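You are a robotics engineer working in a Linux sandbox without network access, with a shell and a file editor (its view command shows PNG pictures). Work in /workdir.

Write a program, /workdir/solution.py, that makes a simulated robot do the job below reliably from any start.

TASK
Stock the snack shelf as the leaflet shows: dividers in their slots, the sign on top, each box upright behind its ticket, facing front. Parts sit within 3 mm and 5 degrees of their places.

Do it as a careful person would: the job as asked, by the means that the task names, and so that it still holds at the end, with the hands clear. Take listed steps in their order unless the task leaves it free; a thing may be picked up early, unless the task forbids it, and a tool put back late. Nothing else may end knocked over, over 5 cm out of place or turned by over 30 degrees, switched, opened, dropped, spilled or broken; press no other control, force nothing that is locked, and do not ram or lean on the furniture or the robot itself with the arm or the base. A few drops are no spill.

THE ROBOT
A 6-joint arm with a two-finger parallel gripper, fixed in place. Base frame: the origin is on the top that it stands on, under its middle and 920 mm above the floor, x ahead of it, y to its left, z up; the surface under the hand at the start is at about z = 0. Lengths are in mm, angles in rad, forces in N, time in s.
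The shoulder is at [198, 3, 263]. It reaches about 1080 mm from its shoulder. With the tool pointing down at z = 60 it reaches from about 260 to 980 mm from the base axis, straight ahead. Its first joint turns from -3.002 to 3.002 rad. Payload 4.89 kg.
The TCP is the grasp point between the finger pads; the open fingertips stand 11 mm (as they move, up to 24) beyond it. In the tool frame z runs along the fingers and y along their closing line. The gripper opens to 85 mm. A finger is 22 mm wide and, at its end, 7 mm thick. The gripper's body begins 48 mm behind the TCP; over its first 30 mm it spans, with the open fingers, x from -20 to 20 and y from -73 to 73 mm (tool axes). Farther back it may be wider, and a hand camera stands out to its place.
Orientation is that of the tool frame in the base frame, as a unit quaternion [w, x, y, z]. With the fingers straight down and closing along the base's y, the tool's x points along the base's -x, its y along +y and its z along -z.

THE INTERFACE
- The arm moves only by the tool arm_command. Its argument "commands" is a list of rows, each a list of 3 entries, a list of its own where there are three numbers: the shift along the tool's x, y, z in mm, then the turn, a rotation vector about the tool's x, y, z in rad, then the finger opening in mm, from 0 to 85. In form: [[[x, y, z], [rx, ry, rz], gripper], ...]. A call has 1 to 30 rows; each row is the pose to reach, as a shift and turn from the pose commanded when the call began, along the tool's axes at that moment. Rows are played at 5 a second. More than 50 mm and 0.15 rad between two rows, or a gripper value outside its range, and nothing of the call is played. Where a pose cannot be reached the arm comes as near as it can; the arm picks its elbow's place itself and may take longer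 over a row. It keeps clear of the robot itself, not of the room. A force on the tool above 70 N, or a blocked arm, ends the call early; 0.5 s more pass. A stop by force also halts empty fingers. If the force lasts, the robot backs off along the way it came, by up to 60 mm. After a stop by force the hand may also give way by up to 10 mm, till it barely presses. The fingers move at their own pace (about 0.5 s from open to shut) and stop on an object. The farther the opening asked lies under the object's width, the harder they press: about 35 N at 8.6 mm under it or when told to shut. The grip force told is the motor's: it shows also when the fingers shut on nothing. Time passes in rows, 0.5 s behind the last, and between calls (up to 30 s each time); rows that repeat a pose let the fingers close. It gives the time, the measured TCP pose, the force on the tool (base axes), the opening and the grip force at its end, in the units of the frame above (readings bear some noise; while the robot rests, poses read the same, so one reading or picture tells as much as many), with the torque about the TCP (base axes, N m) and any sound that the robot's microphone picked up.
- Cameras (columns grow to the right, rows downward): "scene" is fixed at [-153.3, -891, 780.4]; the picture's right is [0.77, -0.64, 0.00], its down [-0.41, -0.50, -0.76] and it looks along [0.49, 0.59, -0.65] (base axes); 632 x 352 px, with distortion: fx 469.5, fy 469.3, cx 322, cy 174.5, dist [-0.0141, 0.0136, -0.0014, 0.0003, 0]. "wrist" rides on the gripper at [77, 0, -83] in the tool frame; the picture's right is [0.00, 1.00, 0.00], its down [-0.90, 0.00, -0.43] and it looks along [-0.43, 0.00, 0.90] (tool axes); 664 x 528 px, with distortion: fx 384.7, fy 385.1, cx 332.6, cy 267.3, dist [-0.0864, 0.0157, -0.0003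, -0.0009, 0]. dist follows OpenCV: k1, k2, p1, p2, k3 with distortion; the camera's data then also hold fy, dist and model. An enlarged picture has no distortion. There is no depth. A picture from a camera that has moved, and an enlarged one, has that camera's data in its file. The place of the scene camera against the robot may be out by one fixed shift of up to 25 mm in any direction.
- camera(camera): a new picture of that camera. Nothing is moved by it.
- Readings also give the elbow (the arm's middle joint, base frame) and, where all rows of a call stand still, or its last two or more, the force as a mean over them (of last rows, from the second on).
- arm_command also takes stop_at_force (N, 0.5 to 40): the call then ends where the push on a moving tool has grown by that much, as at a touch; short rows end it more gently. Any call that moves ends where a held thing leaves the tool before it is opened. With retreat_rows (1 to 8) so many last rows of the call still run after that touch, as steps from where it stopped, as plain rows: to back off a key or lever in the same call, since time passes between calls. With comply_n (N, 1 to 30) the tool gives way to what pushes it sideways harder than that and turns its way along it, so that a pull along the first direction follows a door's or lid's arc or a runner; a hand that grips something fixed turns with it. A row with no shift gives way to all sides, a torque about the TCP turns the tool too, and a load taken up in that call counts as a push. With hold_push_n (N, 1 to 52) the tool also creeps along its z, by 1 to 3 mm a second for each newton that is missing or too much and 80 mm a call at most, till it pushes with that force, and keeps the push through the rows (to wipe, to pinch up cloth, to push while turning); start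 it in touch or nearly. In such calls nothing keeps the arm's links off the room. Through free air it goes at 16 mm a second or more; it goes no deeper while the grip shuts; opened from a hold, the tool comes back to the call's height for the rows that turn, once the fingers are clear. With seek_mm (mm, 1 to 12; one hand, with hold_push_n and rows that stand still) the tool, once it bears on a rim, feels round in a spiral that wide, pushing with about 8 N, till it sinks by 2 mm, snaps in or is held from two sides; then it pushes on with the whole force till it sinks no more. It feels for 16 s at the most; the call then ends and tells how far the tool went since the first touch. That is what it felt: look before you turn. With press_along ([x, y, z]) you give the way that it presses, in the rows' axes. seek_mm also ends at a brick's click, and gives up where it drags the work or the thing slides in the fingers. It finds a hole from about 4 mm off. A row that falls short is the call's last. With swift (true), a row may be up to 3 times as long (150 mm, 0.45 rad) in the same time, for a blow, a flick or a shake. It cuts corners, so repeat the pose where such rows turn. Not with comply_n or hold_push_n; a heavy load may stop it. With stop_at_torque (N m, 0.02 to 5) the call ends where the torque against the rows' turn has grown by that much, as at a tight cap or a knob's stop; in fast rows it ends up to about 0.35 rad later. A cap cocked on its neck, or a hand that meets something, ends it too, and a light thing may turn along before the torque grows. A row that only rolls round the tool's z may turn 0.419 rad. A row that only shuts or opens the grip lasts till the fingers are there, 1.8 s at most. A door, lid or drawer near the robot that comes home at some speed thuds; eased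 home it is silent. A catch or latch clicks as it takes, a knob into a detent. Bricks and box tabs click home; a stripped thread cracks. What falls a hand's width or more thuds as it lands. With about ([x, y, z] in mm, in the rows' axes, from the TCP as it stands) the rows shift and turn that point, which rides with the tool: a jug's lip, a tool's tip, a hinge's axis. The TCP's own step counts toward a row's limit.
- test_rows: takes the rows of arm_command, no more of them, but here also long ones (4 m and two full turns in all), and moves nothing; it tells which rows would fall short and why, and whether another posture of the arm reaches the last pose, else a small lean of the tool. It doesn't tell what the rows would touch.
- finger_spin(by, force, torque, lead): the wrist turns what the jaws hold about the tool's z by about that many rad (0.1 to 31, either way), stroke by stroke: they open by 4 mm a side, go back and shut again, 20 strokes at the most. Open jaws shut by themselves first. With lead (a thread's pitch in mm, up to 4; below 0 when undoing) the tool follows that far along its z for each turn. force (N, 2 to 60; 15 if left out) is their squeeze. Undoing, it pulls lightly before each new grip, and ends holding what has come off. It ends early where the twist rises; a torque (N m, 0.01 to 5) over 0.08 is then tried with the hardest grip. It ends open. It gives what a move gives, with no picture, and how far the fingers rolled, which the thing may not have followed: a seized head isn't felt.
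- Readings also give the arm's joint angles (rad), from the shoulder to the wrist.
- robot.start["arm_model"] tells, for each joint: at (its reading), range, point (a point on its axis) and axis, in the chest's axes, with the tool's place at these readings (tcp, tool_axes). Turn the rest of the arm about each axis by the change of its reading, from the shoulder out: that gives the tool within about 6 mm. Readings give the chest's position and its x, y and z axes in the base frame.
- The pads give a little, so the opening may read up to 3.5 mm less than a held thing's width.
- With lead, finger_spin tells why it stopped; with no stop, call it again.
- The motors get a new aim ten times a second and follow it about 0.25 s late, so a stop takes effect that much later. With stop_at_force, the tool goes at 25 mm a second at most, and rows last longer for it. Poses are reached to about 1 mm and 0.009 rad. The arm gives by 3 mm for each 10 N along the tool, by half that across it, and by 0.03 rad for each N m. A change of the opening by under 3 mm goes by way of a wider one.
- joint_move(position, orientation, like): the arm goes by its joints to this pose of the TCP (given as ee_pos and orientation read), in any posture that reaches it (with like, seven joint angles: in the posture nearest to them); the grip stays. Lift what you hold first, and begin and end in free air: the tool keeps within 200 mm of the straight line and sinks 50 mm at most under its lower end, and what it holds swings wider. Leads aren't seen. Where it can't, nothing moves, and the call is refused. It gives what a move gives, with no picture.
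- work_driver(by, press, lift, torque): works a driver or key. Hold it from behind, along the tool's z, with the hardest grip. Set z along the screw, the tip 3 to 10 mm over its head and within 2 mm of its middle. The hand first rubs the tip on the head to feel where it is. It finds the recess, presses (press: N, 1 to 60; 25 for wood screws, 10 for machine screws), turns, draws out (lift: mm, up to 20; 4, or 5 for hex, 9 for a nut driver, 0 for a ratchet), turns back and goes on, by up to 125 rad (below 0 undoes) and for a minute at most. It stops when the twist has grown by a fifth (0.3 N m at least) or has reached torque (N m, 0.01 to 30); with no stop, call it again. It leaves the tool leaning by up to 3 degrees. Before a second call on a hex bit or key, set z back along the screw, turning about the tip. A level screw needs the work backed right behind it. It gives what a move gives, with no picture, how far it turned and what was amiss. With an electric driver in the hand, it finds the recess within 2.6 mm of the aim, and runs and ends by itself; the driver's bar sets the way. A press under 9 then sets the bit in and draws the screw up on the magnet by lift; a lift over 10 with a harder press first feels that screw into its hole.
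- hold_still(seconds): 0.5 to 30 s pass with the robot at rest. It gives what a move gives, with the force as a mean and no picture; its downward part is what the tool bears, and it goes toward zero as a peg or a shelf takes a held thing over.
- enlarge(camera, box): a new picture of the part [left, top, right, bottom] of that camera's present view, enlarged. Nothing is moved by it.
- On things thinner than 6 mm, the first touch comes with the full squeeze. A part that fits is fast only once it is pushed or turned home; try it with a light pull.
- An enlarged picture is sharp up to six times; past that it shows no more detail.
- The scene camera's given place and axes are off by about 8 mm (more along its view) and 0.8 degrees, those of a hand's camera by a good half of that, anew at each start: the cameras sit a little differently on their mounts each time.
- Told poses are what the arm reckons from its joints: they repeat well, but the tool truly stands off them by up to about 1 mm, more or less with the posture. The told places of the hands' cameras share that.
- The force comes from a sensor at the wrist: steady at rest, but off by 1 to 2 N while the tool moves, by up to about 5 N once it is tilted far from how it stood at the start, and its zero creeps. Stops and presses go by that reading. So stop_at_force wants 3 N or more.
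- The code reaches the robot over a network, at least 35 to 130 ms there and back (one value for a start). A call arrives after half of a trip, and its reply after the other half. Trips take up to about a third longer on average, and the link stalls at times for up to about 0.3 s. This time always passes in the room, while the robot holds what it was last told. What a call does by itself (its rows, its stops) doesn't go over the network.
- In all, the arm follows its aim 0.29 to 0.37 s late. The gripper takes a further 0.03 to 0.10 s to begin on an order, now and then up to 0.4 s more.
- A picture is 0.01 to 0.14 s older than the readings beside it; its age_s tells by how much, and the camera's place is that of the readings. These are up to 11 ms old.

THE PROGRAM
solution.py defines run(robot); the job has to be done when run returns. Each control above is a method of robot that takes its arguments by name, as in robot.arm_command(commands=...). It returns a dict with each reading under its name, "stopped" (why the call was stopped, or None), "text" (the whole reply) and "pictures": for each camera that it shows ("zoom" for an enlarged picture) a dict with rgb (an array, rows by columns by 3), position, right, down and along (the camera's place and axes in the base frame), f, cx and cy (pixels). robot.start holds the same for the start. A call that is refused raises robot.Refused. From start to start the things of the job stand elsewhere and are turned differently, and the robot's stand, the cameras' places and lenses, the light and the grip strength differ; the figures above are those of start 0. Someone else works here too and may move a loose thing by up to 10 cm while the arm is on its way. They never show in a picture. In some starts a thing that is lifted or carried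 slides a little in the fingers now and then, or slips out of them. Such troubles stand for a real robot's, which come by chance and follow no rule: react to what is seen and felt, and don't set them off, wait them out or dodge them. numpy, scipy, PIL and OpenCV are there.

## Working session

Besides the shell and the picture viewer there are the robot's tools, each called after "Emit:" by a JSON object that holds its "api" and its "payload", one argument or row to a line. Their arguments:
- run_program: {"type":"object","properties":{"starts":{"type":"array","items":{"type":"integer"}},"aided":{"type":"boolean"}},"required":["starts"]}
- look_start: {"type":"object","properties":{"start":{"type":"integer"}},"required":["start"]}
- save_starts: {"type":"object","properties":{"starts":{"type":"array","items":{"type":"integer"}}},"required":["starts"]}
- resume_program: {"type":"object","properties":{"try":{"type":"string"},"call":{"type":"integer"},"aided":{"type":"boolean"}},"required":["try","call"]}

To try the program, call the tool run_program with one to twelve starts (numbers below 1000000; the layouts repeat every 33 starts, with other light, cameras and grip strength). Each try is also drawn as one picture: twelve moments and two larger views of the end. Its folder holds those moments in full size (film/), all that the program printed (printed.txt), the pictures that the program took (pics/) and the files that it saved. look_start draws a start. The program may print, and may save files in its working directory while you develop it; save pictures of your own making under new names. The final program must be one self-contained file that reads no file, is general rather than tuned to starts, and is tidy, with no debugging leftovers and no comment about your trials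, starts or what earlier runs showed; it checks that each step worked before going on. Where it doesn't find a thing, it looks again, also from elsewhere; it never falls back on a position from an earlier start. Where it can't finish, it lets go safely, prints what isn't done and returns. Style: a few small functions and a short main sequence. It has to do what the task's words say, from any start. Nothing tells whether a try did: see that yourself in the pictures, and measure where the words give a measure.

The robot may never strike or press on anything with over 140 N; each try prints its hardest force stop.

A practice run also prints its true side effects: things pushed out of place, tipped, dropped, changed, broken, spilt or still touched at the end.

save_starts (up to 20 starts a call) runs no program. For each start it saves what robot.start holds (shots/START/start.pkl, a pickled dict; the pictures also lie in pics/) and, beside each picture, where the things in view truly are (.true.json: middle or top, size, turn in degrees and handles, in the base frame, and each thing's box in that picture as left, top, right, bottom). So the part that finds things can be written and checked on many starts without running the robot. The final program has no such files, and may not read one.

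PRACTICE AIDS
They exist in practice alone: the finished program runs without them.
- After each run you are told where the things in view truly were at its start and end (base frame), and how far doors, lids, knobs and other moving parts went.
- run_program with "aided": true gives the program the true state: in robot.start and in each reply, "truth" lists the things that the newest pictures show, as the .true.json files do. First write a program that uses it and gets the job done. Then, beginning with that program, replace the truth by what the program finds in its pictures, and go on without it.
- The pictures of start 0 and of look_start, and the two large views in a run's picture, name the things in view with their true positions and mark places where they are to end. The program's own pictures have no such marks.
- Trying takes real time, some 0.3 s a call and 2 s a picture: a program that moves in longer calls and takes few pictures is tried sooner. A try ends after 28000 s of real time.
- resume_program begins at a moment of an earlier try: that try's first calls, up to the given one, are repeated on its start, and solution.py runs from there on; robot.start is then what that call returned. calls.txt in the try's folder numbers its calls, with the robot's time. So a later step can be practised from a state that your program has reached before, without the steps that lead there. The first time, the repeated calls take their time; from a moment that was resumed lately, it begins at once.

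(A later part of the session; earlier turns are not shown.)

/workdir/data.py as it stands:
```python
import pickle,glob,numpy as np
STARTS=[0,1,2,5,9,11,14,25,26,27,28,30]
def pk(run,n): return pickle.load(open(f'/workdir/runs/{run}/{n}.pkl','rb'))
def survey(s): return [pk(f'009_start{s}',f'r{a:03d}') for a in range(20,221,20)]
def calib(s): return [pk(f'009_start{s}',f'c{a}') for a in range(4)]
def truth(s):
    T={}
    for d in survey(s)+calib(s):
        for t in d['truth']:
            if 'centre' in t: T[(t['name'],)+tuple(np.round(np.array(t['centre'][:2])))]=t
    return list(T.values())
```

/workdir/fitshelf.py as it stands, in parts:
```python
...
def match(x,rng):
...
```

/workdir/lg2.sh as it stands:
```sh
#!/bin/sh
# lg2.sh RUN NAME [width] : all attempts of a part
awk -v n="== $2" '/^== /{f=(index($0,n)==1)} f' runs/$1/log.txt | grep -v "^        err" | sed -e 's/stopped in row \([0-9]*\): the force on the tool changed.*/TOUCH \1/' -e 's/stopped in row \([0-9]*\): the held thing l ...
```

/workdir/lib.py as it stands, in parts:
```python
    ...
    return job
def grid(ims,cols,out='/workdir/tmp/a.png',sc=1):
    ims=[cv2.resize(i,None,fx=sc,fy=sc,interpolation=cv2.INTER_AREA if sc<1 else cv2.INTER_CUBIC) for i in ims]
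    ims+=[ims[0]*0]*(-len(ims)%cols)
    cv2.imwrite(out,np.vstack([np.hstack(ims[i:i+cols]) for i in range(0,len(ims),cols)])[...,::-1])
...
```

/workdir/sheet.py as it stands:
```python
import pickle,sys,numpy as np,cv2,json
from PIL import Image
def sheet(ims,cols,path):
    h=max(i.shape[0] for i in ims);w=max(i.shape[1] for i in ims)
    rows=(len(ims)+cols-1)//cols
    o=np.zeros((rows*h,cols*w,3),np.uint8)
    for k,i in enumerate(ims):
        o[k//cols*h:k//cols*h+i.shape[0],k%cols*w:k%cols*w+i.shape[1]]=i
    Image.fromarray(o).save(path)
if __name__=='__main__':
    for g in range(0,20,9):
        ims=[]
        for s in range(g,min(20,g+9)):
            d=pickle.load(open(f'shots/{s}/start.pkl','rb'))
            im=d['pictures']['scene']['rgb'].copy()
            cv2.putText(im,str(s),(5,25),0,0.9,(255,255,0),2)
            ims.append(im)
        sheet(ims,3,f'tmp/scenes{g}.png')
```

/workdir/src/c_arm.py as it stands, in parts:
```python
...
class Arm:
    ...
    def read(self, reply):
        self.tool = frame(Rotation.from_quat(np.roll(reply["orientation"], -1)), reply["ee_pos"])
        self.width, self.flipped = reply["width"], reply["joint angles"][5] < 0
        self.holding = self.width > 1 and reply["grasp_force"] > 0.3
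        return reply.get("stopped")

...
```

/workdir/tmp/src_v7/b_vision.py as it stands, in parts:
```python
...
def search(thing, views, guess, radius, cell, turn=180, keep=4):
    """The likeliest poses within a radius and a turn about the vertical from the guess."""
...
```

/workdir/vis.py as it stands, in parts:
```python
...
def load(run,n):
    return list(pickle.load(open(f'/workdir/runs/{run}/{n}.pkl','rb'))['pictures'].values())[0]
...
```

```bash
cd /workdir && sed -n '330,334p' runs/063_start158/calls.txt | cut -c1-200; ./lg2.sh 063_start158 wafers | tail -18; cat > g5.py <<'E'
import re,glob,sys
for f in sorted(sum((glob.glob(f'runs/{a}*/log.txt') for a in sys.argv[1:]),[])):
    L=open(f).read().split('\n');T={}
    for l in open(f.replace('log.txt','calls.txt')):
        m=re.match(r'\s*(\d+)\D+?([\d.]+) s',l) or re.match(r'\s*(\d+)\D.*?([\d]+\.\d+)',l)
        if m: T[int(m.group(1))]=float(m.group(2))
    out=[];name=''
    for i,l in enumerate(L):
        if l.startswith('== '): name=l[3:6]
        if 'SQUEEZE' in l and name in('waf','gum','fig'):
            p=[x for x in L[i-3:i] if '#' in x][-1];n=int(re.search(r'#(\d+)',p).group(1))
            F=re.search(r'F \[(.*?)\]',p).group(1)
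            h=next((x for x in L[i:i+4] if 'held truth' in x),'')
            out.append('%s %s %.2fs%s'%(name,'/'.join(l.split()[1:4]),T[n]-T[n-1],'L'*('left' in p)))
    print(f[5:-8],*out,sep=' | ')
E
python3 g5.py 061 063 | cut -c1-200
```

```text
330 527.3 s arm_command
331 528.8 s arm_command
332 528.9 s camera
333 530.6 s arm_command
334 530.8 s test_rows
 held truth - belief [ 0.2 -0.7 -0. ] -51.0 9
 TRUTH wafer box [9.0, 505.0, 52.0] -53.0 -> [254.0, 240.0, 260.0] -51.0 9
 fit check_hold [ 0. -0. 0.] marks 155
 fit track_shelf [-1.8 -0. 0.1 0. 0. 0. ] support 0.67 (287.3 183.1 -0.5 | -50.6)
 #337 n=19 t=539 [248.9, 238.4, 221.0] F [-0.8, -0.6, -0.7] w 29.6 1.6 
 #338 n=15 t=544 [248.8, 237.1, 170.5] F [0.3, -0.3, -0.2] w 29.3 0.2 TOUCH 15
 #339 view 64
 held truth - belief [ 1.1 0.4 -0.1] -50.0 7
 TRUTH wafer box [254.0, 240.0, 260.0] -51.0 -> [255.0, 242.0, 127.0] -50.0 7
 fit check_hold [-0. 0.5 -0. ] marks 21
 lower miss [ 0.5 -0.3 0.4 -0.1 0.3 0.2] True
 #340 n=3 t=546 [248.8, 237.2, 170.5] F [0.0, 0.3, -0.1] w 39.9 0.0 
 #341 n=6 t=548 [248.9, 236.8, 225.7] F [0.2, 0.1, -0.3] w 39.9 0.1 
 #343 n=3 t=549 [260.8, 247.9, 263.6] F [0.1, -0.2, -0.5] w 60.0 0.1 
 #344 view 65
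 TRUTH wafer box [255.0, 242.0, 127.0] -50.0 -> [261.0, 246.0, 126.0] -50.0 0
 fit verify [-0.2 -0.1 -0.5] support 0.69
 in_place True
061_start101 | waf 28.8/29.6/1.4 1.50s | gum 27.6/26.7/2.9 1.70s | fig 27.6/26.7/2.1 1.60s
061_start102 | waf 28.8/29.5/1.6 1.60s | gum 27.6/26.5/2.6 1.80s | fig 27.6/27.2/1.3 1.80s
061_start103 | waf 28.8/29.6/2.6 1.50s | gum 27.6/26.9/2.1 1.60s | fig 27.6/27.3/1.9 1.70s
061_start20 | waf 28.8/29.6/3.3 1.50s | gum 27.6/26.8/2.7 1.90s | fig 27.6/26.8/2.0 1.80s
061_start48 | waf 28.8/29.7/2.9 1.60s | gum 27.6/27.3/1.8 1.80s | fig 27.6/27.3/1.8 1.70s
061_start58 | waf 28.8/29.7/0.5 1.70s | gum 27.6/27.6/1.6 1.80s | gum 27.6/28.1/1.4 1.50s | gum 27.6/27.6/1.5 1.80s | gum 27.6/27.6/1.6 1.70s | gum 27.6/28.1/1.2 1.60s | gum 27.6/27.1/1.7 1.70s | gum 
063_start132 | waf 28.8/29.7/2.2 1.50s | gum 27.6/27.2/2.4 1.70s | fig 27.6/27.2/1.8 1.60s
063_start133 | waf 28.8/29.1/0.1 1.90sL | waf 28.4/28.5/0.2 1.50s | gum 27.6/28.2/0.7 1.50s | fig 27.6/27.5/1.6 1.70s
063_start137 | waf 28.8/29.4/2.0 1.60s | gum 27.6/27.3/2.1 1.80s | fig 27.6/27.3/2.0 1.80s
063_start138 | waf 28.8/29.6/2.1 1.50s | gum 27.6/26.8/2.2 1.70s | fig 27.6/27.2/1.3 1.70s
063_start139 | waf 28.8/29.6/2.7 1.60s | gum 27.6/27.9/1.1 1.60s | fig 27.6/27.9/1.2 1.60s
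063_start140 | waf 28.8/29.4/2.0 1.50s | gum 27.6/26.9/2.1 1.60s | fig 27.6/26.9/2.3 2.10s
063_start141 | waf 28.8/29.5/2.2 1.40s | gum 27.6/27.2/1.9 1.70s | fig 27.6/26.7/2.0 1.60s
063_start142 | waf 28.8/29.4/3.0 1.60s | gum 27.6/28.2/1.4 1.50s | fig 27.6/28.2/0.7 1.50s
063_start143 | waf 28.8/28.8/8.4 1.70s | gum 27.6/26.9/2.1 1.70s | fig 27.6/26.3/2.5 1.70s
063_start153 | waf 28.8/29.5/1.8 1.60s | gum 27.6/26.8/2.4 1.80s | fig 27.6/26.4/2.4 1.70s
063_start154 | waf 28.8/29.9/1.4 1.50s | gum 27.6/27.4/1.9 1.70s | fig 27.6/27.4/1.7 1.70s
063_start158 | waf 28.8/29.6/1.9 1.50s | gum 27.6/25.5/4.5 2.10s | fig 27.6/27.7/1.3 1.50s
```

```bash
cd /workdir && cat > pv.py <<'E'
import sys,pickle,cv2,numpy as np
ims=[]
for a in sys.argv[2:]:
    r,n=a.split(':');d=pickle.load(open(f'runs/{r}/v{int(n):03d}.pkl','rb'))
    im=cv2.imdecode(d['pic']['png'],1)[...,::-1].copy();im=cv2.resize(im,(520,int(520*im.shape[0]/im.shape[1])));im=im[:410];im=np.pad(im,((0,410-len(im)),(0,0),(0,0)))
    cv2.putText(im,a,(5,15),0,.5,(0,255,255),1);ims.append(im)
k=int(sys.argv[1]);ims+=[ims[0]*0]*(-len(ims)%k)
cv2.imwrite('tmp/a.png',np.vstack([np.hstack(ims[i:i+k]) for i in range(0,len(ims),k)]))
E
python3 pv.py 3 063_start158:63 063_start158:64 063_start158:65 063_start133:55 063_start133:71
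```

```text
(no output)
```

View /workdir/tmp/a.png

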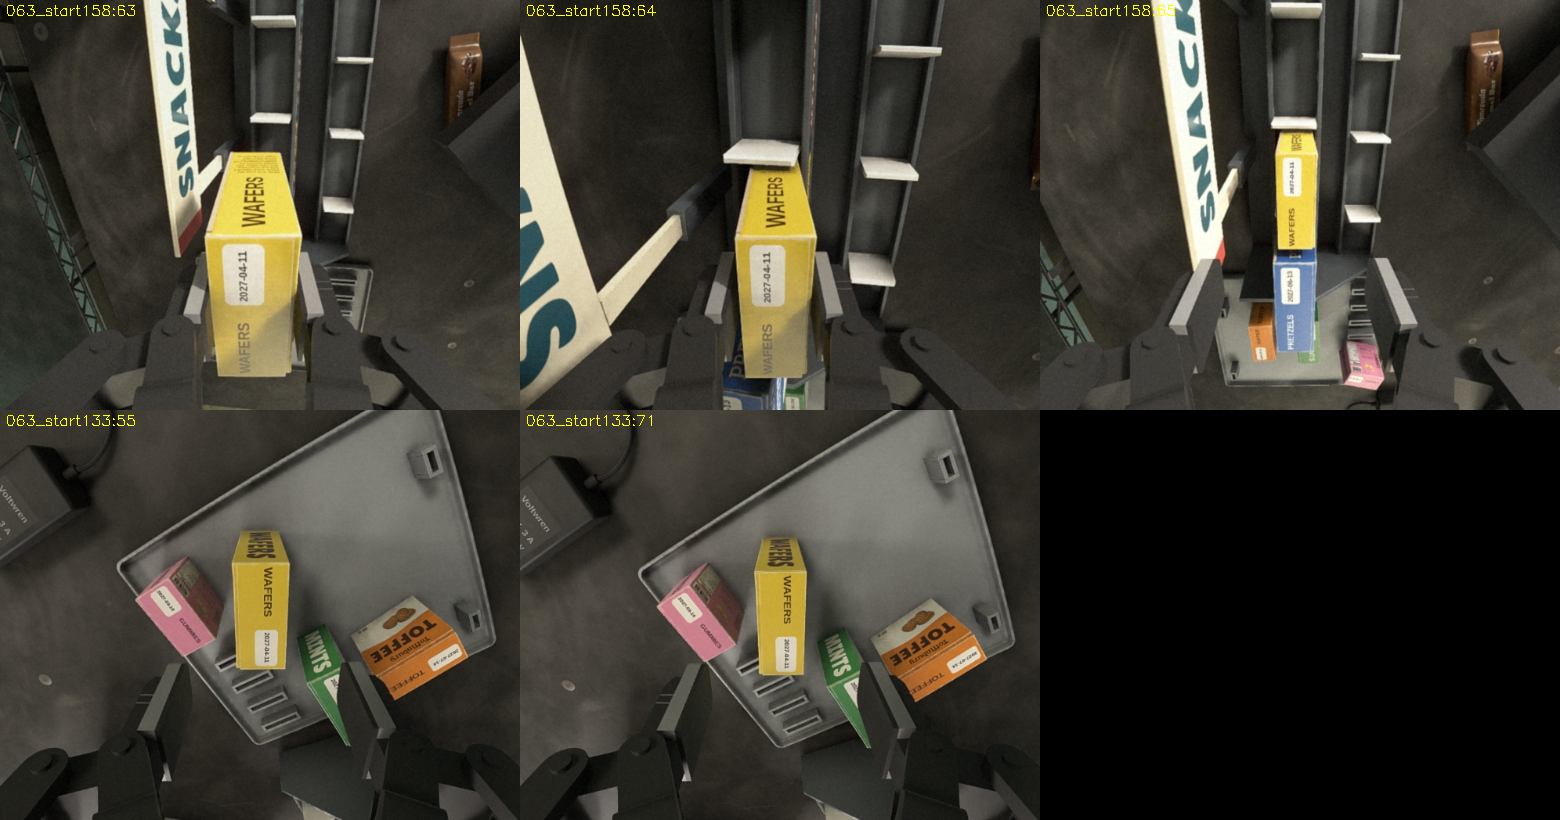

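```bash
cd /workdir && cat > g6.py <<'E'
import re,glob,sys
for f in sorted(sum((glob.glob(f'runs/{a}*/log.txt') for a in sys.argv[1:]),[])):
    L=open(f).read().split('\n');out=[];name=''
    for i,l in enumerate(L):
        if l.startswith('== '): name=l[3:6]
        m=re.search(r'lean (\d+)',l)
        if m: lean=m.group(1);final='final True' in l
        if 'lower miss' in l and name in('waf','gum','fig') and final:
            P=[x for x in L[i-14:i] if 'arm_c' in x][-2:]
            w=[re.search(r' w (\S+) (\S+)',p).groups() for p in P]
            t=[x.split()[-1] for x in L[i-16:i] if 'held truth' in x]
            mk=[x.split()[-1] for x in L[i-16:i] if 'marks' in x]
            v=next((x for x in L[i:i+14] if 'fit verify' in x),'[]')
            out.append('%s L%s %s>%s%s t%s m%s v%s'%(name,lean,'/'.join(w[0]),'/'.join(w[1]),'T'*('force on' in P[1])+'L'*('left' in P[1]),t[-1:] and t[-1],mk[-1],re.sub(' +',' ',v[v.index('['):v.index(']')+1])))
    print(f[5:-8].replace('start',''),*out,sep=' | ')
E
python3 g6.py 061 063 | cut -c1-200; ./lg2.sh 063_start158 "front divider 1" | grep -v test: | head -32; ./lg2.sh 063_start154 mints | grep -v test: | head -24
```

```text
061_101 | waf L9 29.6/1.8>29.6/1.4 t9 m155 v[ 0.2 0.3 -0.4] | gum L7 26.7/2.4>26.7/2.8 t6 m55 v[ 0. -1.5 0. ] | fig L7 26.7/2.0>26.7/2.4 t7 m128 v[-0.2 -0.2 -0. ]
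061_102 | waf L9 29.5/2.3>29.5/2.0 t9 m141 v[-0.5 0.7 -0.4] | gum L7 26.5/2.4>26.5/3.0 t7 m66 v[ 0.2 0.2 -0.2] | fig L7 27.2/1.7>27.2/1.8 t7 m139 v[-0.3 0.7 -1.2]
061_103 | waf L9 29.6/2.2>29.6/2.3 t9 m71 v[-0.2 -0. 0.1] | gum L7 26.9/2.3>26.9/1.2 t6 m65 v[ 0.7 -0.9 0.4] | fig L7 27.3/1.7>27.9/1.7T t6 m71 v[-1. -0.6 0.1]
061_20 | waf L9 29.6/3.4>29.6/3.9 t9 m146 v[ 0.6 0.5 -0.2] | gum L7 26.8/1.8>26.8/2.4 t7 m110 v[-1.1 -0.6 0.3] | fig L7 26.8/1.9>27.3/1.9 t6 m131 v[0.2 0.5 0.1]
061_48 | waf L9 29.7/3.2>29.7/3.2 t9 m128 v[-0.6 0.5 -0.5] | gum L7 27.3/1.4>27.3/2.0 t6 m76 v[-1. -0.3 0.4] | fig L7 27.3/2.0>27.3/1.8 t7 m108 v[1.1 1.3 0.6]
061_58 | waf L9 29.7/1.8>29.7/1.3 t9 m143 v[ 0.1 0.4 -0.2] | fig L7 27.1/1.9>27.1/2.2 t7 m132 v[-0.1 0.1 0.3]
063_132 | waf L9 29.7/2.2>29.7/2.9 t8 m152 v[-1.8 -0.6 0. ] | gum L7 27.2/1.8>27.2/1.6 t7 m59 v[ 1. -0.2 0.2] | fig L7 27.2/1.6>27.2/1.9 t7 m62 v[ 1.9 0.9 -0.1]
063_133 | gum L7 28.2/0.5>28.2/1.5L t7 m56 v[1.2 0.6 0.5] | fig L7 27.5/1.4>28.8/2.4T t6 m32 v[ 0.7 0.9 -0. ]
063_137 | waf L9 29.4/2.0>29.4/2.5 t9 m95 v[-2.2 0.5 -0. ] | gum L7 27.3/1.4>27.3/1.9 t7 m109 v[0.2 0.7 0.6] | fig L7 27.3/1.9>27.3/1.6 t7 m142 v[ 0.5 0.8 -0.1]
063_138 | waf L9 29.6/2.1>29.6/2.3 t10 m150 v[-0.9 0.8 -0.3] | gum L7 26.8/2.4>26.8/2.5 t6 m77 v[ 0.5 -1.7 0.1] | fig L7 27.2/2.3>27.2/1.4T t7 m111 v[0.6 0.9 0.3]
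063_139 | waf L9 29.6/2.4>29.6/1.9 t9 m133 v[-1.5 0.6 0. ] | gum L7 27.9/0.9>27.9/1.4 t6 m73 v[ 0.2 -1. 0.4] | fig L7 27.9/1.5>27.9/1.2T t7 m121 v[0.2 0.3 1. ]
063_140 | waf L9 29.4/3.1>29.4/2.2 t9 m142 v[-0.9 0. -0.1] | gum L7 26.9/2.0>26.9/2.2 t6 m78 v[ 0.7 -0.8 0.4] | fig L7 26.9/1.6>26.9/1.7 t6 m113 v[0. 0.9 0.2]
063_141 | waf L9 29.5/2.4>29.5/2.4T t8 m118 v[0. 0.4 0. ] | gum L7 27.2/1.5>27.2/2.3 t6 m68 v[-0.4 -1.1 0.4] | fig L7 26.7/2.2>26.7/2.0T t7 m94 v[-0.1 1.4 0.7]
063_142 | waf L9 29.4/3.0>29.4/2.7 t9 m135 v[-0. -0.1 -0. ] | gum L7 28.2/1.5>28.2/1.4L t7 m84 v[-0. -0.1 -0. ] | fig L7 28.2/1.5>28.2/1.3 t7 m147 v[-0.3 0.2 0.3]
063_143 | waf L9 28.8/8.7>28.8/8.6T t9 m107 v[-0.1 -0.4 -0.2] | gum L7 26.9/1.9>26.9/2.1T t6 m48 v[ 1.2 -0.3 -0.2] | fig L7 26.3/2.7>28.3/3.3T t6 m25 v[0.5 0.6 0.3]
063_153 | waf L9 29.5/1.5>29.5/2.5 t9 m135 v[-0. -0. 0.] | gum L7 26.8/2.3>26.8/2.3 t6 m64 v[ 0.7 -0.6 0.4] | fig L7 26.4/2.3>28.1/2.2L t27 m50 v[] | fig L7 28.1/1.6>28.1/0.8 t6 m48 v[-1.8 0.3 0.9]
063_154 | waf L9 29.5/1.4>29.5/1.7 t9 m143 v[-0.4 -0.4 -0.1] | gum L7 27.4/1.7>27.4/1.4 t6 m91 v[ 0.1 -1.3 0.4] | fig L7 27.4/2.5>27.4/2.1 t7 m133 v[-0.7 0.1 0.6]
063_158 | waf L9 29.6/1.6>29.3/0.2T t7 m21 v[-0.2 -0.1 -0.5] | gum L7 25.5/3.9>25.5/4.1 t6 m58 v[-0.2 -0.1 0.3] | fig L7 27.7/1.9>27.7/1.3T t6 m42 v[ 1. -0.4 0.5]
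== front divider 1 (-3.8 408.0 55.9 | -139.0) real 483 cpu 46
 plan flip False cost 11.6 span 4 lean 0 tilt 10 tip [ -1.9 0. -22.1] final True at (-3.8 408.0 55.9 | -139.0)
 #128 n=25 t=206 [48.7, 431.5, 150.8] F [-0.3, 0.5, 0.2] w 60.4 0.0 
 #129 n=5 t=208 [-37.0, 442.0, 145.8] F [-1.0, 0.6, 0.5] w 60.4 0.0 
 #130 view 30
 #132 n=3 t=209 [-5.4, 406.7, 145.5] F [-0.4, 0.5, 0.7] w 60.4 0.1 
 #133 view 31
 fit sightings [-0.8 -1.6 -0.6] 0.53 [-0.8 -1.6 -0.6] 0.53
 fit top [ 0.1 0. -0. ] support 0.81
 #134 n=2 t=211 [-5.3, 408.1, 145.5] F [-0.5, 0.4, 0.2] w 12.2 0.0 
 #135 n=19 t=215 [-6.4, 408.5, 58.5] F [-0.9, 0.9, -0.2] w 12.2 0.0 
 #136 n=3 t=217 [-6.4, 408.4, 58.6] F [-0.5, 0.7, 0.4] w 4.2 37.5 
 #137 n=5 t=219 [-6.8, 408.2, 82.8] F [-1.0, 0.7, -0.1] w 4.2 37.4 
 #142 n=25 t=225 [94.6, 454.0, 215.1] F [0.5, 0.4, -0.2] w 4.2 38.4 
 #143 n=16 t=228 [160.7, 279.6, 214.7] F [0.8, 0.6, -0.3] w 4.2 37.9 
!! TROUBLE front divider 1 the arm fell short
 #145 n=25 t=234 [11.2, 402.7, 196.5] F [-0.6, 0.6, 0.5] w 4.2 37.9 
 #146 n=6 t=236 [-6.2, 407.0, 101.0] F [-1.0, 0.7, 0.3] w 4.2 37.6 
 #147 view 32
 held truth - belief [-0.7 -0.6 0.9] -50.0 0
 #148 n=4 t=238 [-6.6, 408.3, 92.4] F [-2.0, -0.1, -0.5] w 4.2 38.0 
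 #149 n=21 t=242 [-6.2, 407.9, 58.4] F [-0.1, 1.5, 0.6] w 4.2 37.9 TOUCH 17
 lower miss [ 0.2 0.1 -0.2 -0. -0.1 0. ] True
 #150 n=3 t=243 [-6.2, 407.9, 58.4] F [0.1, 0.9, 0.3] w 12.2 0.1 
 #151 n=6 t=245 [-6.3, 407.8, 113.7] F [-0.7, 1.1, -0.3] w 12.2 0.0 
 #152 n=6 t=247 [-6.2, 407.9, 173.4] F [0.1, -0.6, -0.4] w 12.2 0.0 
== front divider 1 (-4.2 409.7 55.7 | -139.5) real 550 cpu 48
 plan flip False cost 12.5 span 4 lean 0 tilt 10 tip [ -1.9 0. -22.1] final True at (-4.2 409.7 55.7 | -139.5)
 #155 n=3 t=249 [-37.0, 444.4, 145.9] F [-1.4, 0.9, -0.3] w 60.0 0.0 
 #156 view 33
 #158 n=3 t=250 [-5.6, 408.3, 146.0] F [-1.2, 0.4, -0.3] w 60.0 0.1 
 #159 view 34
== mints (86.1 406.7 74.1 | -51.9) real 1078 cpu 71
 plan flip True cost 11.1 span 30 lean 7 tilt 0 tip [ -0. 0. -28.] final True at (86.1 406.7 74.1 | -51.9)
 #406 n=8 t=627 [85.1, 406.8, 145.4] F [0.8, -0.4, 0.6] w 60.5 0.0 
 #407 view 80
 fit sightings [-1.7 -1.1 -2.4] 0.80 [-1.8 -1.1 -2.4] 0.80
 fit top [-0. 0.9 2.5] support 0.86
 #408 n=2 t=629 [85.0, 407.6, 145.6] F [1.0, -0.4, 0.4] w 38.5 0.0 
 #409 n=17 t=632 [84.9, 407.5, 86.4] F [-0.1, -0.3, 0.6] w 38.5 0.1 TOUCH 14
!! TROUBLE mints TOUCH 14
 #410 n=7 t=634 [84.6, 407.9, 146.5] F [0.0, -1.0, 0.4] w 38.5 0.1 
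== mints (84.9 407.9 74.1 | -51.8) real 1089 cpu 72
 plan flip True cost 10.9 span 30 lean 7 tilt 0 tip [ -0. 0. -28.] final True at (84.9 407.9 74.1 | -51.8)
 #413 n=2 t=637 [84.6, 407.9, 146.3] F [0.4, -0.8, 0.0] w 60.5 0.1 
 #414 view 81
 fit sightings [-0. -0.8 -2.5] 0.82 [-0. -0.8 -2.5] 0.82
 fit top [-0.1 0.9 2.4] support 0.86
 #415 n=2 t=638 [85.3, 408.0, 146.2] F [0.1, -0.8, 0.1] w 38.5 0.1 
 #416 n=17 t=642 [85.8, 407.9, 86.1] F [-0.3, -0.2, 1.2] w 38.5 0.1 TOUCH 14
!! TROUBLE mints TOUCH 14
 #417 n=7 t=644 [85.3, 407.7, 146.2] F [-0.3, -0.5, -0.5] w 38.5 0.0 
== mints (84.9 408.0 74.1 | -52.0) real 1232 cpu 80
 plan flip True cost 5.9 span 30 lean 7 tilt 0 tip [ 0. 0. -40.] final True at (84.9 408.0 74.1 | -52.0)
 #482 n=25 t=750 [129.6, 301.5, 217.1] F [-0.1, -0.3, 0.0] w 60.1 0.1 
 #483 n=11 t=753 [84.7, 408.4, 146.2] F [-0.5, -0.8, -0.1] w 60.1 0.1 
```

```bash
cd /workdir && cat lib.py | head -40; ./lg2.sh 063_start158 "front divider 1" | sed -n '30,80p' | grep -v "view\|fit "; ./lg2.sh 063_start132 "front divider 1" | head -60 | grep -v "#.*view"| cut -c1-220
```

```text
import glob,time
exec(''.join(open(f).read() for f in sorted(glob.glob('/workdir/src/[a-d]_*.py'))))
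from sheet import sheet
from data import *
def toolof(o): return frame(Rotation.from_quat(o['orientation'],scalar_first=True),o['ee_pos'])
def mkview(d,mount):
    o=d['state'];return View(list(d['pictures'].values())[0],toolof(o),o['width'],mount)
def draw(view,items,mask=True,sc=1):
    im=np.float32(view.rgb)
    if mask: im[view.free<.5]=im[view.free<.5]*0.6+(0,0,90)
    im=cv2.resize(im.clip(0,255).astype(np.uint8),None,fx=sc,fy=sc,interpolation=cv2.INTER_CUBIC)
    for sh,T in items:
        P=apply(T,sh.points);P=P[view.shows(P,sh.faces(T))]
        for u in (view.project(P)+.5)*sc-.5: cv2.circle(im,(int(u[0]*16),int(u[1]*16)),12,(255,0,255),-1,cv2.LINE_AA,4)
    return im[::-1,::-1].copy()
def tpose(t):
    c=t['centre']
    if 'stepped' in t['name']: return pose(c[0],c[1],0,t['yaw'])
    return pose(c[0],c[1],t['foot_top_z'][1],t['yaw']+(90 if 'divider' in t['name'] else 0))
np.set_printoptions(precision=2,suppress=True,linewidth=170)
import pickle as _pickle
def rv(run,n):
    """view n of a run -> (View, record)"""
    d=_pickle.load(open(sorted(glob.glob(f'/workdir/runs/{run}*'))[0]+'/v%03d.pkl'%n,'rb'))
    p=dict(d['pic']);p['rgb']=cv2.imdecode(p['png'],1);d['tool']=toolof(d['state']);d['rgb']=p['rgb']
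    return View(p,d['tool'],d['state']['width'],d['job']['mount']),d
def rjob(d):
    class R: pass
    r=R();r.start=d['state'];r.arm_command=lambda **k:dict(d['state'],grasp_force=22);job=Job(r);s=d['job'];job.arm.mount[:]=s['mount'];job.shelf.at=s['shelf'];job.held=s['held']
    for p,a,dn in zip(job.parts,s['parts'],s['done']):
        p.at,p.done=a,dn
        if p.name==s['load']: job.load=p
    return job
def grid(ims,cols,out='/workdir/tmp/a.png',sc=1):
    ims=[cv2.resize(i,None,fx=sc,fy=sc,interpolation=cv2.INTER_AREA if sc<1 else cv2.INTER_CUBIC) for i in ims]
    ims+=[ims[0]*0]*(-len(ims)%cols)
    cv2.imwrite(out,np.vstack([np.hstack(ims[i:i+cols]) for i in range(0,len(ims),cols)])[...,::-1])
def show(run,ns,cols=3,sc=1,box=None):
    ims=[]
    for n in ns:
== front divider 1 (-4.2 409.7 55.7 | -139.5) real 550 cpu 48
 plan flip False cost 12.5 span 4 lean 0 tilt 10 tip [ -1.9 0. -22.1] final True at (-4.2 409.7 55.7 | -139.5)
 #155 n=3 t=249 [-37.0, 444.4, 145.9] F [-1.4, 0.9, -0.3] w 60.0 0.0 
 #158 n=3 t=250 [-5.6, 408.3, 146.0] F [-1.2, 0.4, -0.3] w 60.0 0.1 
 #160 n=2 t=252 [-6.2, 409.2, 145.6] F [-0.5, 0.5, -0.3] w 12.5 0.0 
 #161 n=19 t=256 [-5.5, 408.6, 57.4] F [-0.3, 0.5, 0.2] w 12.5 0.1 
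 #162 n=3 t=258 [-5.6, 408.6, 57.4] F [-0.2, 0.2, 0.0] w 4.2 38.3 
 #163 n=5 t=259 [-5.5, 408.6, 82.2] F [-1.3, 1.3, 0.3] w 4.2 37.4 
 #164 test: row 15 (row 15: the arm would meet the robot's body; short by 15.0 mm and 0.227 ra
 #165 test: row 17 (row 17: the arm would meet the robot's body; short by 30.0 mm and 0.0 rad;
 #166 test: row 14, 15, 16 (row 14: the arm would meet the robot's body; short by 15.0 mm and 
 #168 n=25 t=266 [95.4, 453.5, 213.7] F [1.2, 0.8, -0.2] w 4.2 37.7 
 #169 n=16 t=269 [160.8, 278.7, 213.7] F [0.8, 1.2, -0.8] w 4.2 37.9 
!! TROUBLE front divider 1 the arm fell short
 #171 n=25 t=275 [10.9, 402.0, 196.1] F [-0.4, -0.1, 0.0] w 4.2 37.9 
 #172 n=6 t=277 [-5.7, 409.0, 100.1] F [-1.2, 0.2, -0.4] w 4.2 37.4 
 held truth - belief [-1. -0.6 0.8] -50.0 0
 #174 n=4 t=279 [-5.8, 408.9, 91.5] F [-0.3, 0.2, -0.6] w 4.2 38.1 
 #175 n=21 t=282 [-5.6, 408.9, 57.5] F [-0.9, -0.2, 0.4] w 4.2 37.4 TOUCH 17
 lower miss [-0.2 0.2 0.1 0.2 -0.2 0.4] True
 #176 n=3 t=284 [-5.6, 408.9, 57.5] F [-0.6, -0.1, -0.2] w 12.2 0.1 
 #177 n=6 t=286 [-5.9, 408.7, 112.5] F [-0.5, 0.2, -0.9] w 12.2 0.1 
 #178 n=7 t=288 [-6.2, 408.9, 172.3] F [-1.0, 0.4, -0.9] w 12.2 0.0 
== front divider 1 (-4.1 410.4 55.5 | -139.9) real 777 cpu 52
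 plan flip True cost 13.4 span 4 lean 0 tilt 0 tip [ -0. 0. -24.] final True at (-4.1 410.4 55.5 | -139.9)
 #248 n=18 t=401 [-34.5, 447.7, 146.9] F [0.2, 0.4, -0.7] w 60.0 0.0 
 #251 n=3 t=403 [-3.4, 410.5, 146.0] F [0.5, 0.3, 0.1] w 60.0 0.0 
 #253 n=2 t=405 [-4.9, 411.4, 145.8] F [0.8, 0.2, -0.4] w 8.4 0.0 
 #254 n=20 t=410 [-5.0, 411.4, 56.3] F [0.0, -0.3, 0.2] w 8.4 0.0 
 #255 n=3 t=411 [-4.8, 411.2, 56.3] F [0.5, -1.3, 0.5] w 4.2 38.1 
 #256 n=5 t=413 [-4.8, 411.3, 80.8] F [0.4, 0.3, -0.8] w 4.2 38.0 
 #258 n=13 t=416 [157.7, 254.4, 123.0] F [-0.2, -0.2, -0.3] w 4.2 37.2 
 held truth - belief [-0.3 -1. 1. ] -51.0 1
 #260 n=8 t=419 [159.4, 255.4, 94.6] F [0.7, 0.3, -0.1] w 4.2 38.1 
 #261 n=22 t=423 [158.5, 255.1, 60.4] F [0.2, 0.2, -0.7] w 4.2 37.4 TOUCH 18
 lower miss [ 0.2 0. -0.2 -0.2 -0.4 -0.3] True
 #262 n=3 t=424 [158.5, 255.1, 60.4] F [0.6, 0.1, -1.0] w 9.9 0.0 
 #263 n=6 t=426 [158.2, 255.1, 115.5] F [0.5, 0.1, -0.8] w 9.9 0.1 
 #265 n=3 t=428 [157.4, 254.8, 145.4] F [0.4, -0.3, -0.2] w 60.8 0.0 
== front divider 1 (288.1 -511.3 55.8 | 179.3) real 502 cpu 47
 plan flip False cost 15.7 span 4 lean 0 tilt 0 tip [ 0. 0. -20.] final True at (288.1 -511.3 55.8 | 179.3)
 #132 n=25 t=217 [308.4, -429.7, 147.6] F [0.0, 0.4, -0.3] w 60.8 0.0 
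 #133 n=3 t=218 [288.6, -464.8, 145.9] F [-0.1, 0.3, -0.3] w 60.8 0.2 
 #136 n=3 t=220 [287.5, -511.2, 146.0] F [0.0, 0.4, 0.1] w 60.8 0.1 
 fit sightings [-0.2 -1.2 -0.7] 0.63 [-0.2 -1.2 -0.7] 0.63
 fit top [-0.2 -0. 0. ] support 0.78
 #138 n=2 t=221 [289.5, -510.2, 146.0] F [-0.2, 0.3, 0.0] w 10.1 0.1 
 #139 n=19 t=226 [288.4, -509.2, 60.7] F [0.0, 0.2, 0.1] w 10.1 0.0 
 #140 n=3 t=227 [288.4, -509.3, 60.7] F [-0.4, -0.2, -0.2] w 3.9 30.8 
 #141 n=5 t=229 [288.5, -509.3, 85.4] F [-0.1, 0.2, -0.9] w 3.9 31.1 
 #143 n=12 t=231 [331.5, -436.1, 196.8] F [-0.1, 0.6, -0.4] w 0.0 27.2 LEFT 7
!! TROUBLE front divider 1 LEFT 7
 #144 n=3 t=233 [331.1, -436.9, 196.6] F [-0.4, 1.1, 0.0] w 14.0 0.0 
 #145 n=7 t=235 [331.0, -436.8, 256.8] F [0.0, 0.7, -0.6] w 14.0 0.1 
== front divider 1 None real 532 cpu 47
 #147 n=25 t=241 [231.8, -400.6, 315.4] F [-1.5, 0.4, 0.4] w 85.1 0.0 
 #148 n=11 t=244 [194.3, -379.2, 340.3] F [-1.9, 0.5, 0.4] w 85.1 0.1 
 #151 n=5 t=246 [290.9, -507.5, 340.0] F [-2.0, 1.2, 0.4] w 85.1 0.1 
 #154 n=7 t=248 [466.9, -373.9, 341.3] F [-1.9, 0.9, -0.5] w 85.1 0.0 
 #157 n=5 t=250 [368.9, -246.9, 339.8] F [-1.5, 0.8, -0.2] w 85.1 0.1 
 cands r 220 0.67 (52, 34, 4) (288.4 -530.4 15.1 | -89.3) t10; 0.55 (52, 34, 4) (288.5 -529.6 9.7 | -89.6) t3; 0.52 (52, 34, 4) (505.5 -615.0 8.5 | -8
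 #160 n=8 t=253 [135.7, -405.6, 340.0] F [-1.7, 1.0, -0.1] w 85.1 0.0 
 zoom [73, 299, 295, 475] ['zoom'] (524, 664, 3)
 #164 n=5 t=255 [211.1, -545.5, 339.2] F [-2.3, 0.7, 0.2] w 85.1 0.1 
 zoom [208, 277, 430, 453] ['zoom'] (524, 664, 3)
 #168 n=7 t=258 [405.1, -439.2, 342.0] F [-2.1, 0.7, 0.0] w 85.1 0.0 
 zoom [233, 75, 454, 251] ['zoom'] (524, 664, 3)
 #172 n=5 t=260 [326.5, -300.5, 339.4] F [-1.3, 1.1, -0.6] w 85.1 0.1 
 zoom [111, 31, 333, 207] ['zoom'] (524, 664, 3)
 cands r 40 0.63 (52, 34, 4) (288.5 -530.1 15.7 | -89.1) t9; 0.53 (52, 34, 4) (288.9 -528.3 11.6 | -90.7) t7; 0.40 (52, 34, 4) (280.3 -520.4 17.8 | -2
 seek found (52, 34, 4) (288.5 -530.1 15.7 | -89.1)
!! TROUBLE front divider 1 there is no way to take it
 #175 n=7 t=269 [326.5, -300.6, 399.6] F [-1.5, 1.2, -0.6] w 85.1 0.1 
== front divider 1 None real 738 cpu 59
 #243 n=24 t=377 [368.4, 257.1, 342.1] F [1.1, -0.5, -0.4] w 60.5 0.1 
 #244 joint n=0 t=383 [368.8, 256.6, 342.4] F [0.4, -0.1, -0.4] w 60.5 0.0 
 #246 n=20 t=388 [192.1, -378.9, 339.7] F [-1.8, 0.9, -0.1] w 85.1 0.0 
 #249 n=5 t=389 [290.5, -507.7, 340.0] F [-2.5, 1.2, 0.0] w 85.1 0.2 
 #252 n=7 t=392 [466.1, -372.7, 339.0] F [-2.0, 0.4, -0.8] w 85.1 0.0 
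 #255 n=5 t=394 [369.3, -246.9, 339.5] F [-0.9, 0.7, -0.6] w 85.1 0.0 
 cands r 220 0.67 (52, 34, 4) (288.3 -530.4 15.5 | -89.6) t11; 0.54 (52, 34, 4) (288.2 -529.7 10.3 | -89.6) t2; 0.53 (52, 34, 4) (505.7 -616.4 6.9 | -
```

```bash
cd /workdir && cat > g7.py <<'E'
import re,glob,sys,collections,numpy as np
N=collections.Counter();D=collections.defaultdict(list)
for f in sorted(glob.glob('runs/*/log.txt')):
    L=open(f).read().split('\n')
    if f[5:8]<'020' or any(l.startswith('TEST') for l in L[:2]): continue
    out=[];name='';depth=None;seen=False;n=0
    for i,l in enumerate(L):
        if l.startswith('== '): name=l[3:].split('(')[0].strip();seen=False
        m=re.search(r'tilt (\d+) tip \[\s*\S+\s+\S+\s+(\S+?)\s*\]',l)
        if m: depth=-float(m.group(2))+11*np.sin(np.radians(int(m.group(1))));seen=False;n+=1;D['div' if 'div' in name else 'sign' if name=='sign' else 'box'].append(round(depth)) if f[5:8]>='047' else 0
        m=re.search(r'held truth - belief \[(.*?)\]',l)
        if m and depth and not seen:
            z=float(m.group(1).split()[2])
            if z<-2.9: out.append('%s d%.0f s%.0f'%(name[:7],depth,-z));seen=True
        if 'left the tool' in l and '#' in l and ' n=3 ' not in l and depth and re.search(r' w \S+ 0\.[0-2] | w 0.0 ',l): out.append('%s d%.0f OUT'%(name[:7],depth))
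    if n>15: N['runs']+=1;N['with']+=bool(out)
    if out: print(f[5:-8],n,*out,sep=' | ')
print(N)
for k,v in D.items(): print(k,sorted(collections.Counter(v).items()))
E
python3 g7.py | cut -c1-170
```

```text
020_start0 | 29 | wafers d28 s5 | almonds d40 OUT
020_start12 | 23 | wafers d28 s10
020_start25 | 23 | pretzel d40 s3
022_start15 | 21 | back di d28 s5 | front d d32 s4 | mints d40 OUT
022_start16 | 21 | front d d32 s5 | almonds d40 s5 | almonds d40 OUT
022_start17 | 20 | front d d32 s11 | wafers d40 s4 | cocoa d36 s4
022_start18 | 19 | toffee d40 s5
022_start21 | 19 | back di d28 s3 | front d d32 s4 | pretzel d40 s4
023_start15 | 26 | back di d32 s3 | back di d28 s25 | back di d28 OUT | back di d3 OUT | back di d3 OUT | back di d3 OUT | front d d28 s4
023_start16 | 20 | back di d28 s4 | cocoa d36 s4 | toffee d40 s4
023_start18 | 24 | wafers d32 s21 | cocoa d36 s6 | toffee d40 s4
023_start23 | 27 | front d d28 OUT
031_start35 | 22 | front d d32 s5 | wafers d28 OUT
031_start51 | 19 | back di d28 s19 | gummies d36 s7
031_start53 | 22 | back di d20 s4
031_start55 | 19 | back di d20 s5 | pretzel d40 s6 | almonds d40 s6
031_start56 | 22 | front d d28 s4 | front d d32 s4
047_start53 | 19 | cocoa d36 s5
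047_start56 | 19 | front d d32 s16 | cocoa d36 s7 | toffee d40 s6
061_start103 | 19 | gummies d36 s7
063_start132 | 19 | front d d20 OUT | pretzel d40 s6
063_start137 | 19 | back di d28 s3 | front d d32 s3 | almonds d40 s6
063_start139 | 19 | cocoa d36 s4 | fig rol d40 s4
063_start140 | 19 | front d d32 s3 | front d d32 s10 | oats d40 s10
063_start142 | 19 | almonds d40 s3
063_start143 | 19 | back di d28 s16 | front d d32 s9 | wafers d40 s7
063_start153 | 19 | fig rol d40 s15
063_start154 | 21 | front d d32 s4 | oats d40 s4 | toffee d40 s6 | almonds d40 s4 | mints d40 s6
Counter({'runs': 54, 'with': 28})
div [(20, 24), (24, 9), (28, 114), (32, 63)]
sign [(46, 26)]
box [(20, 1), (24, 1), (28, 35), (32, 5), (36, 57), (40, 207)]
```

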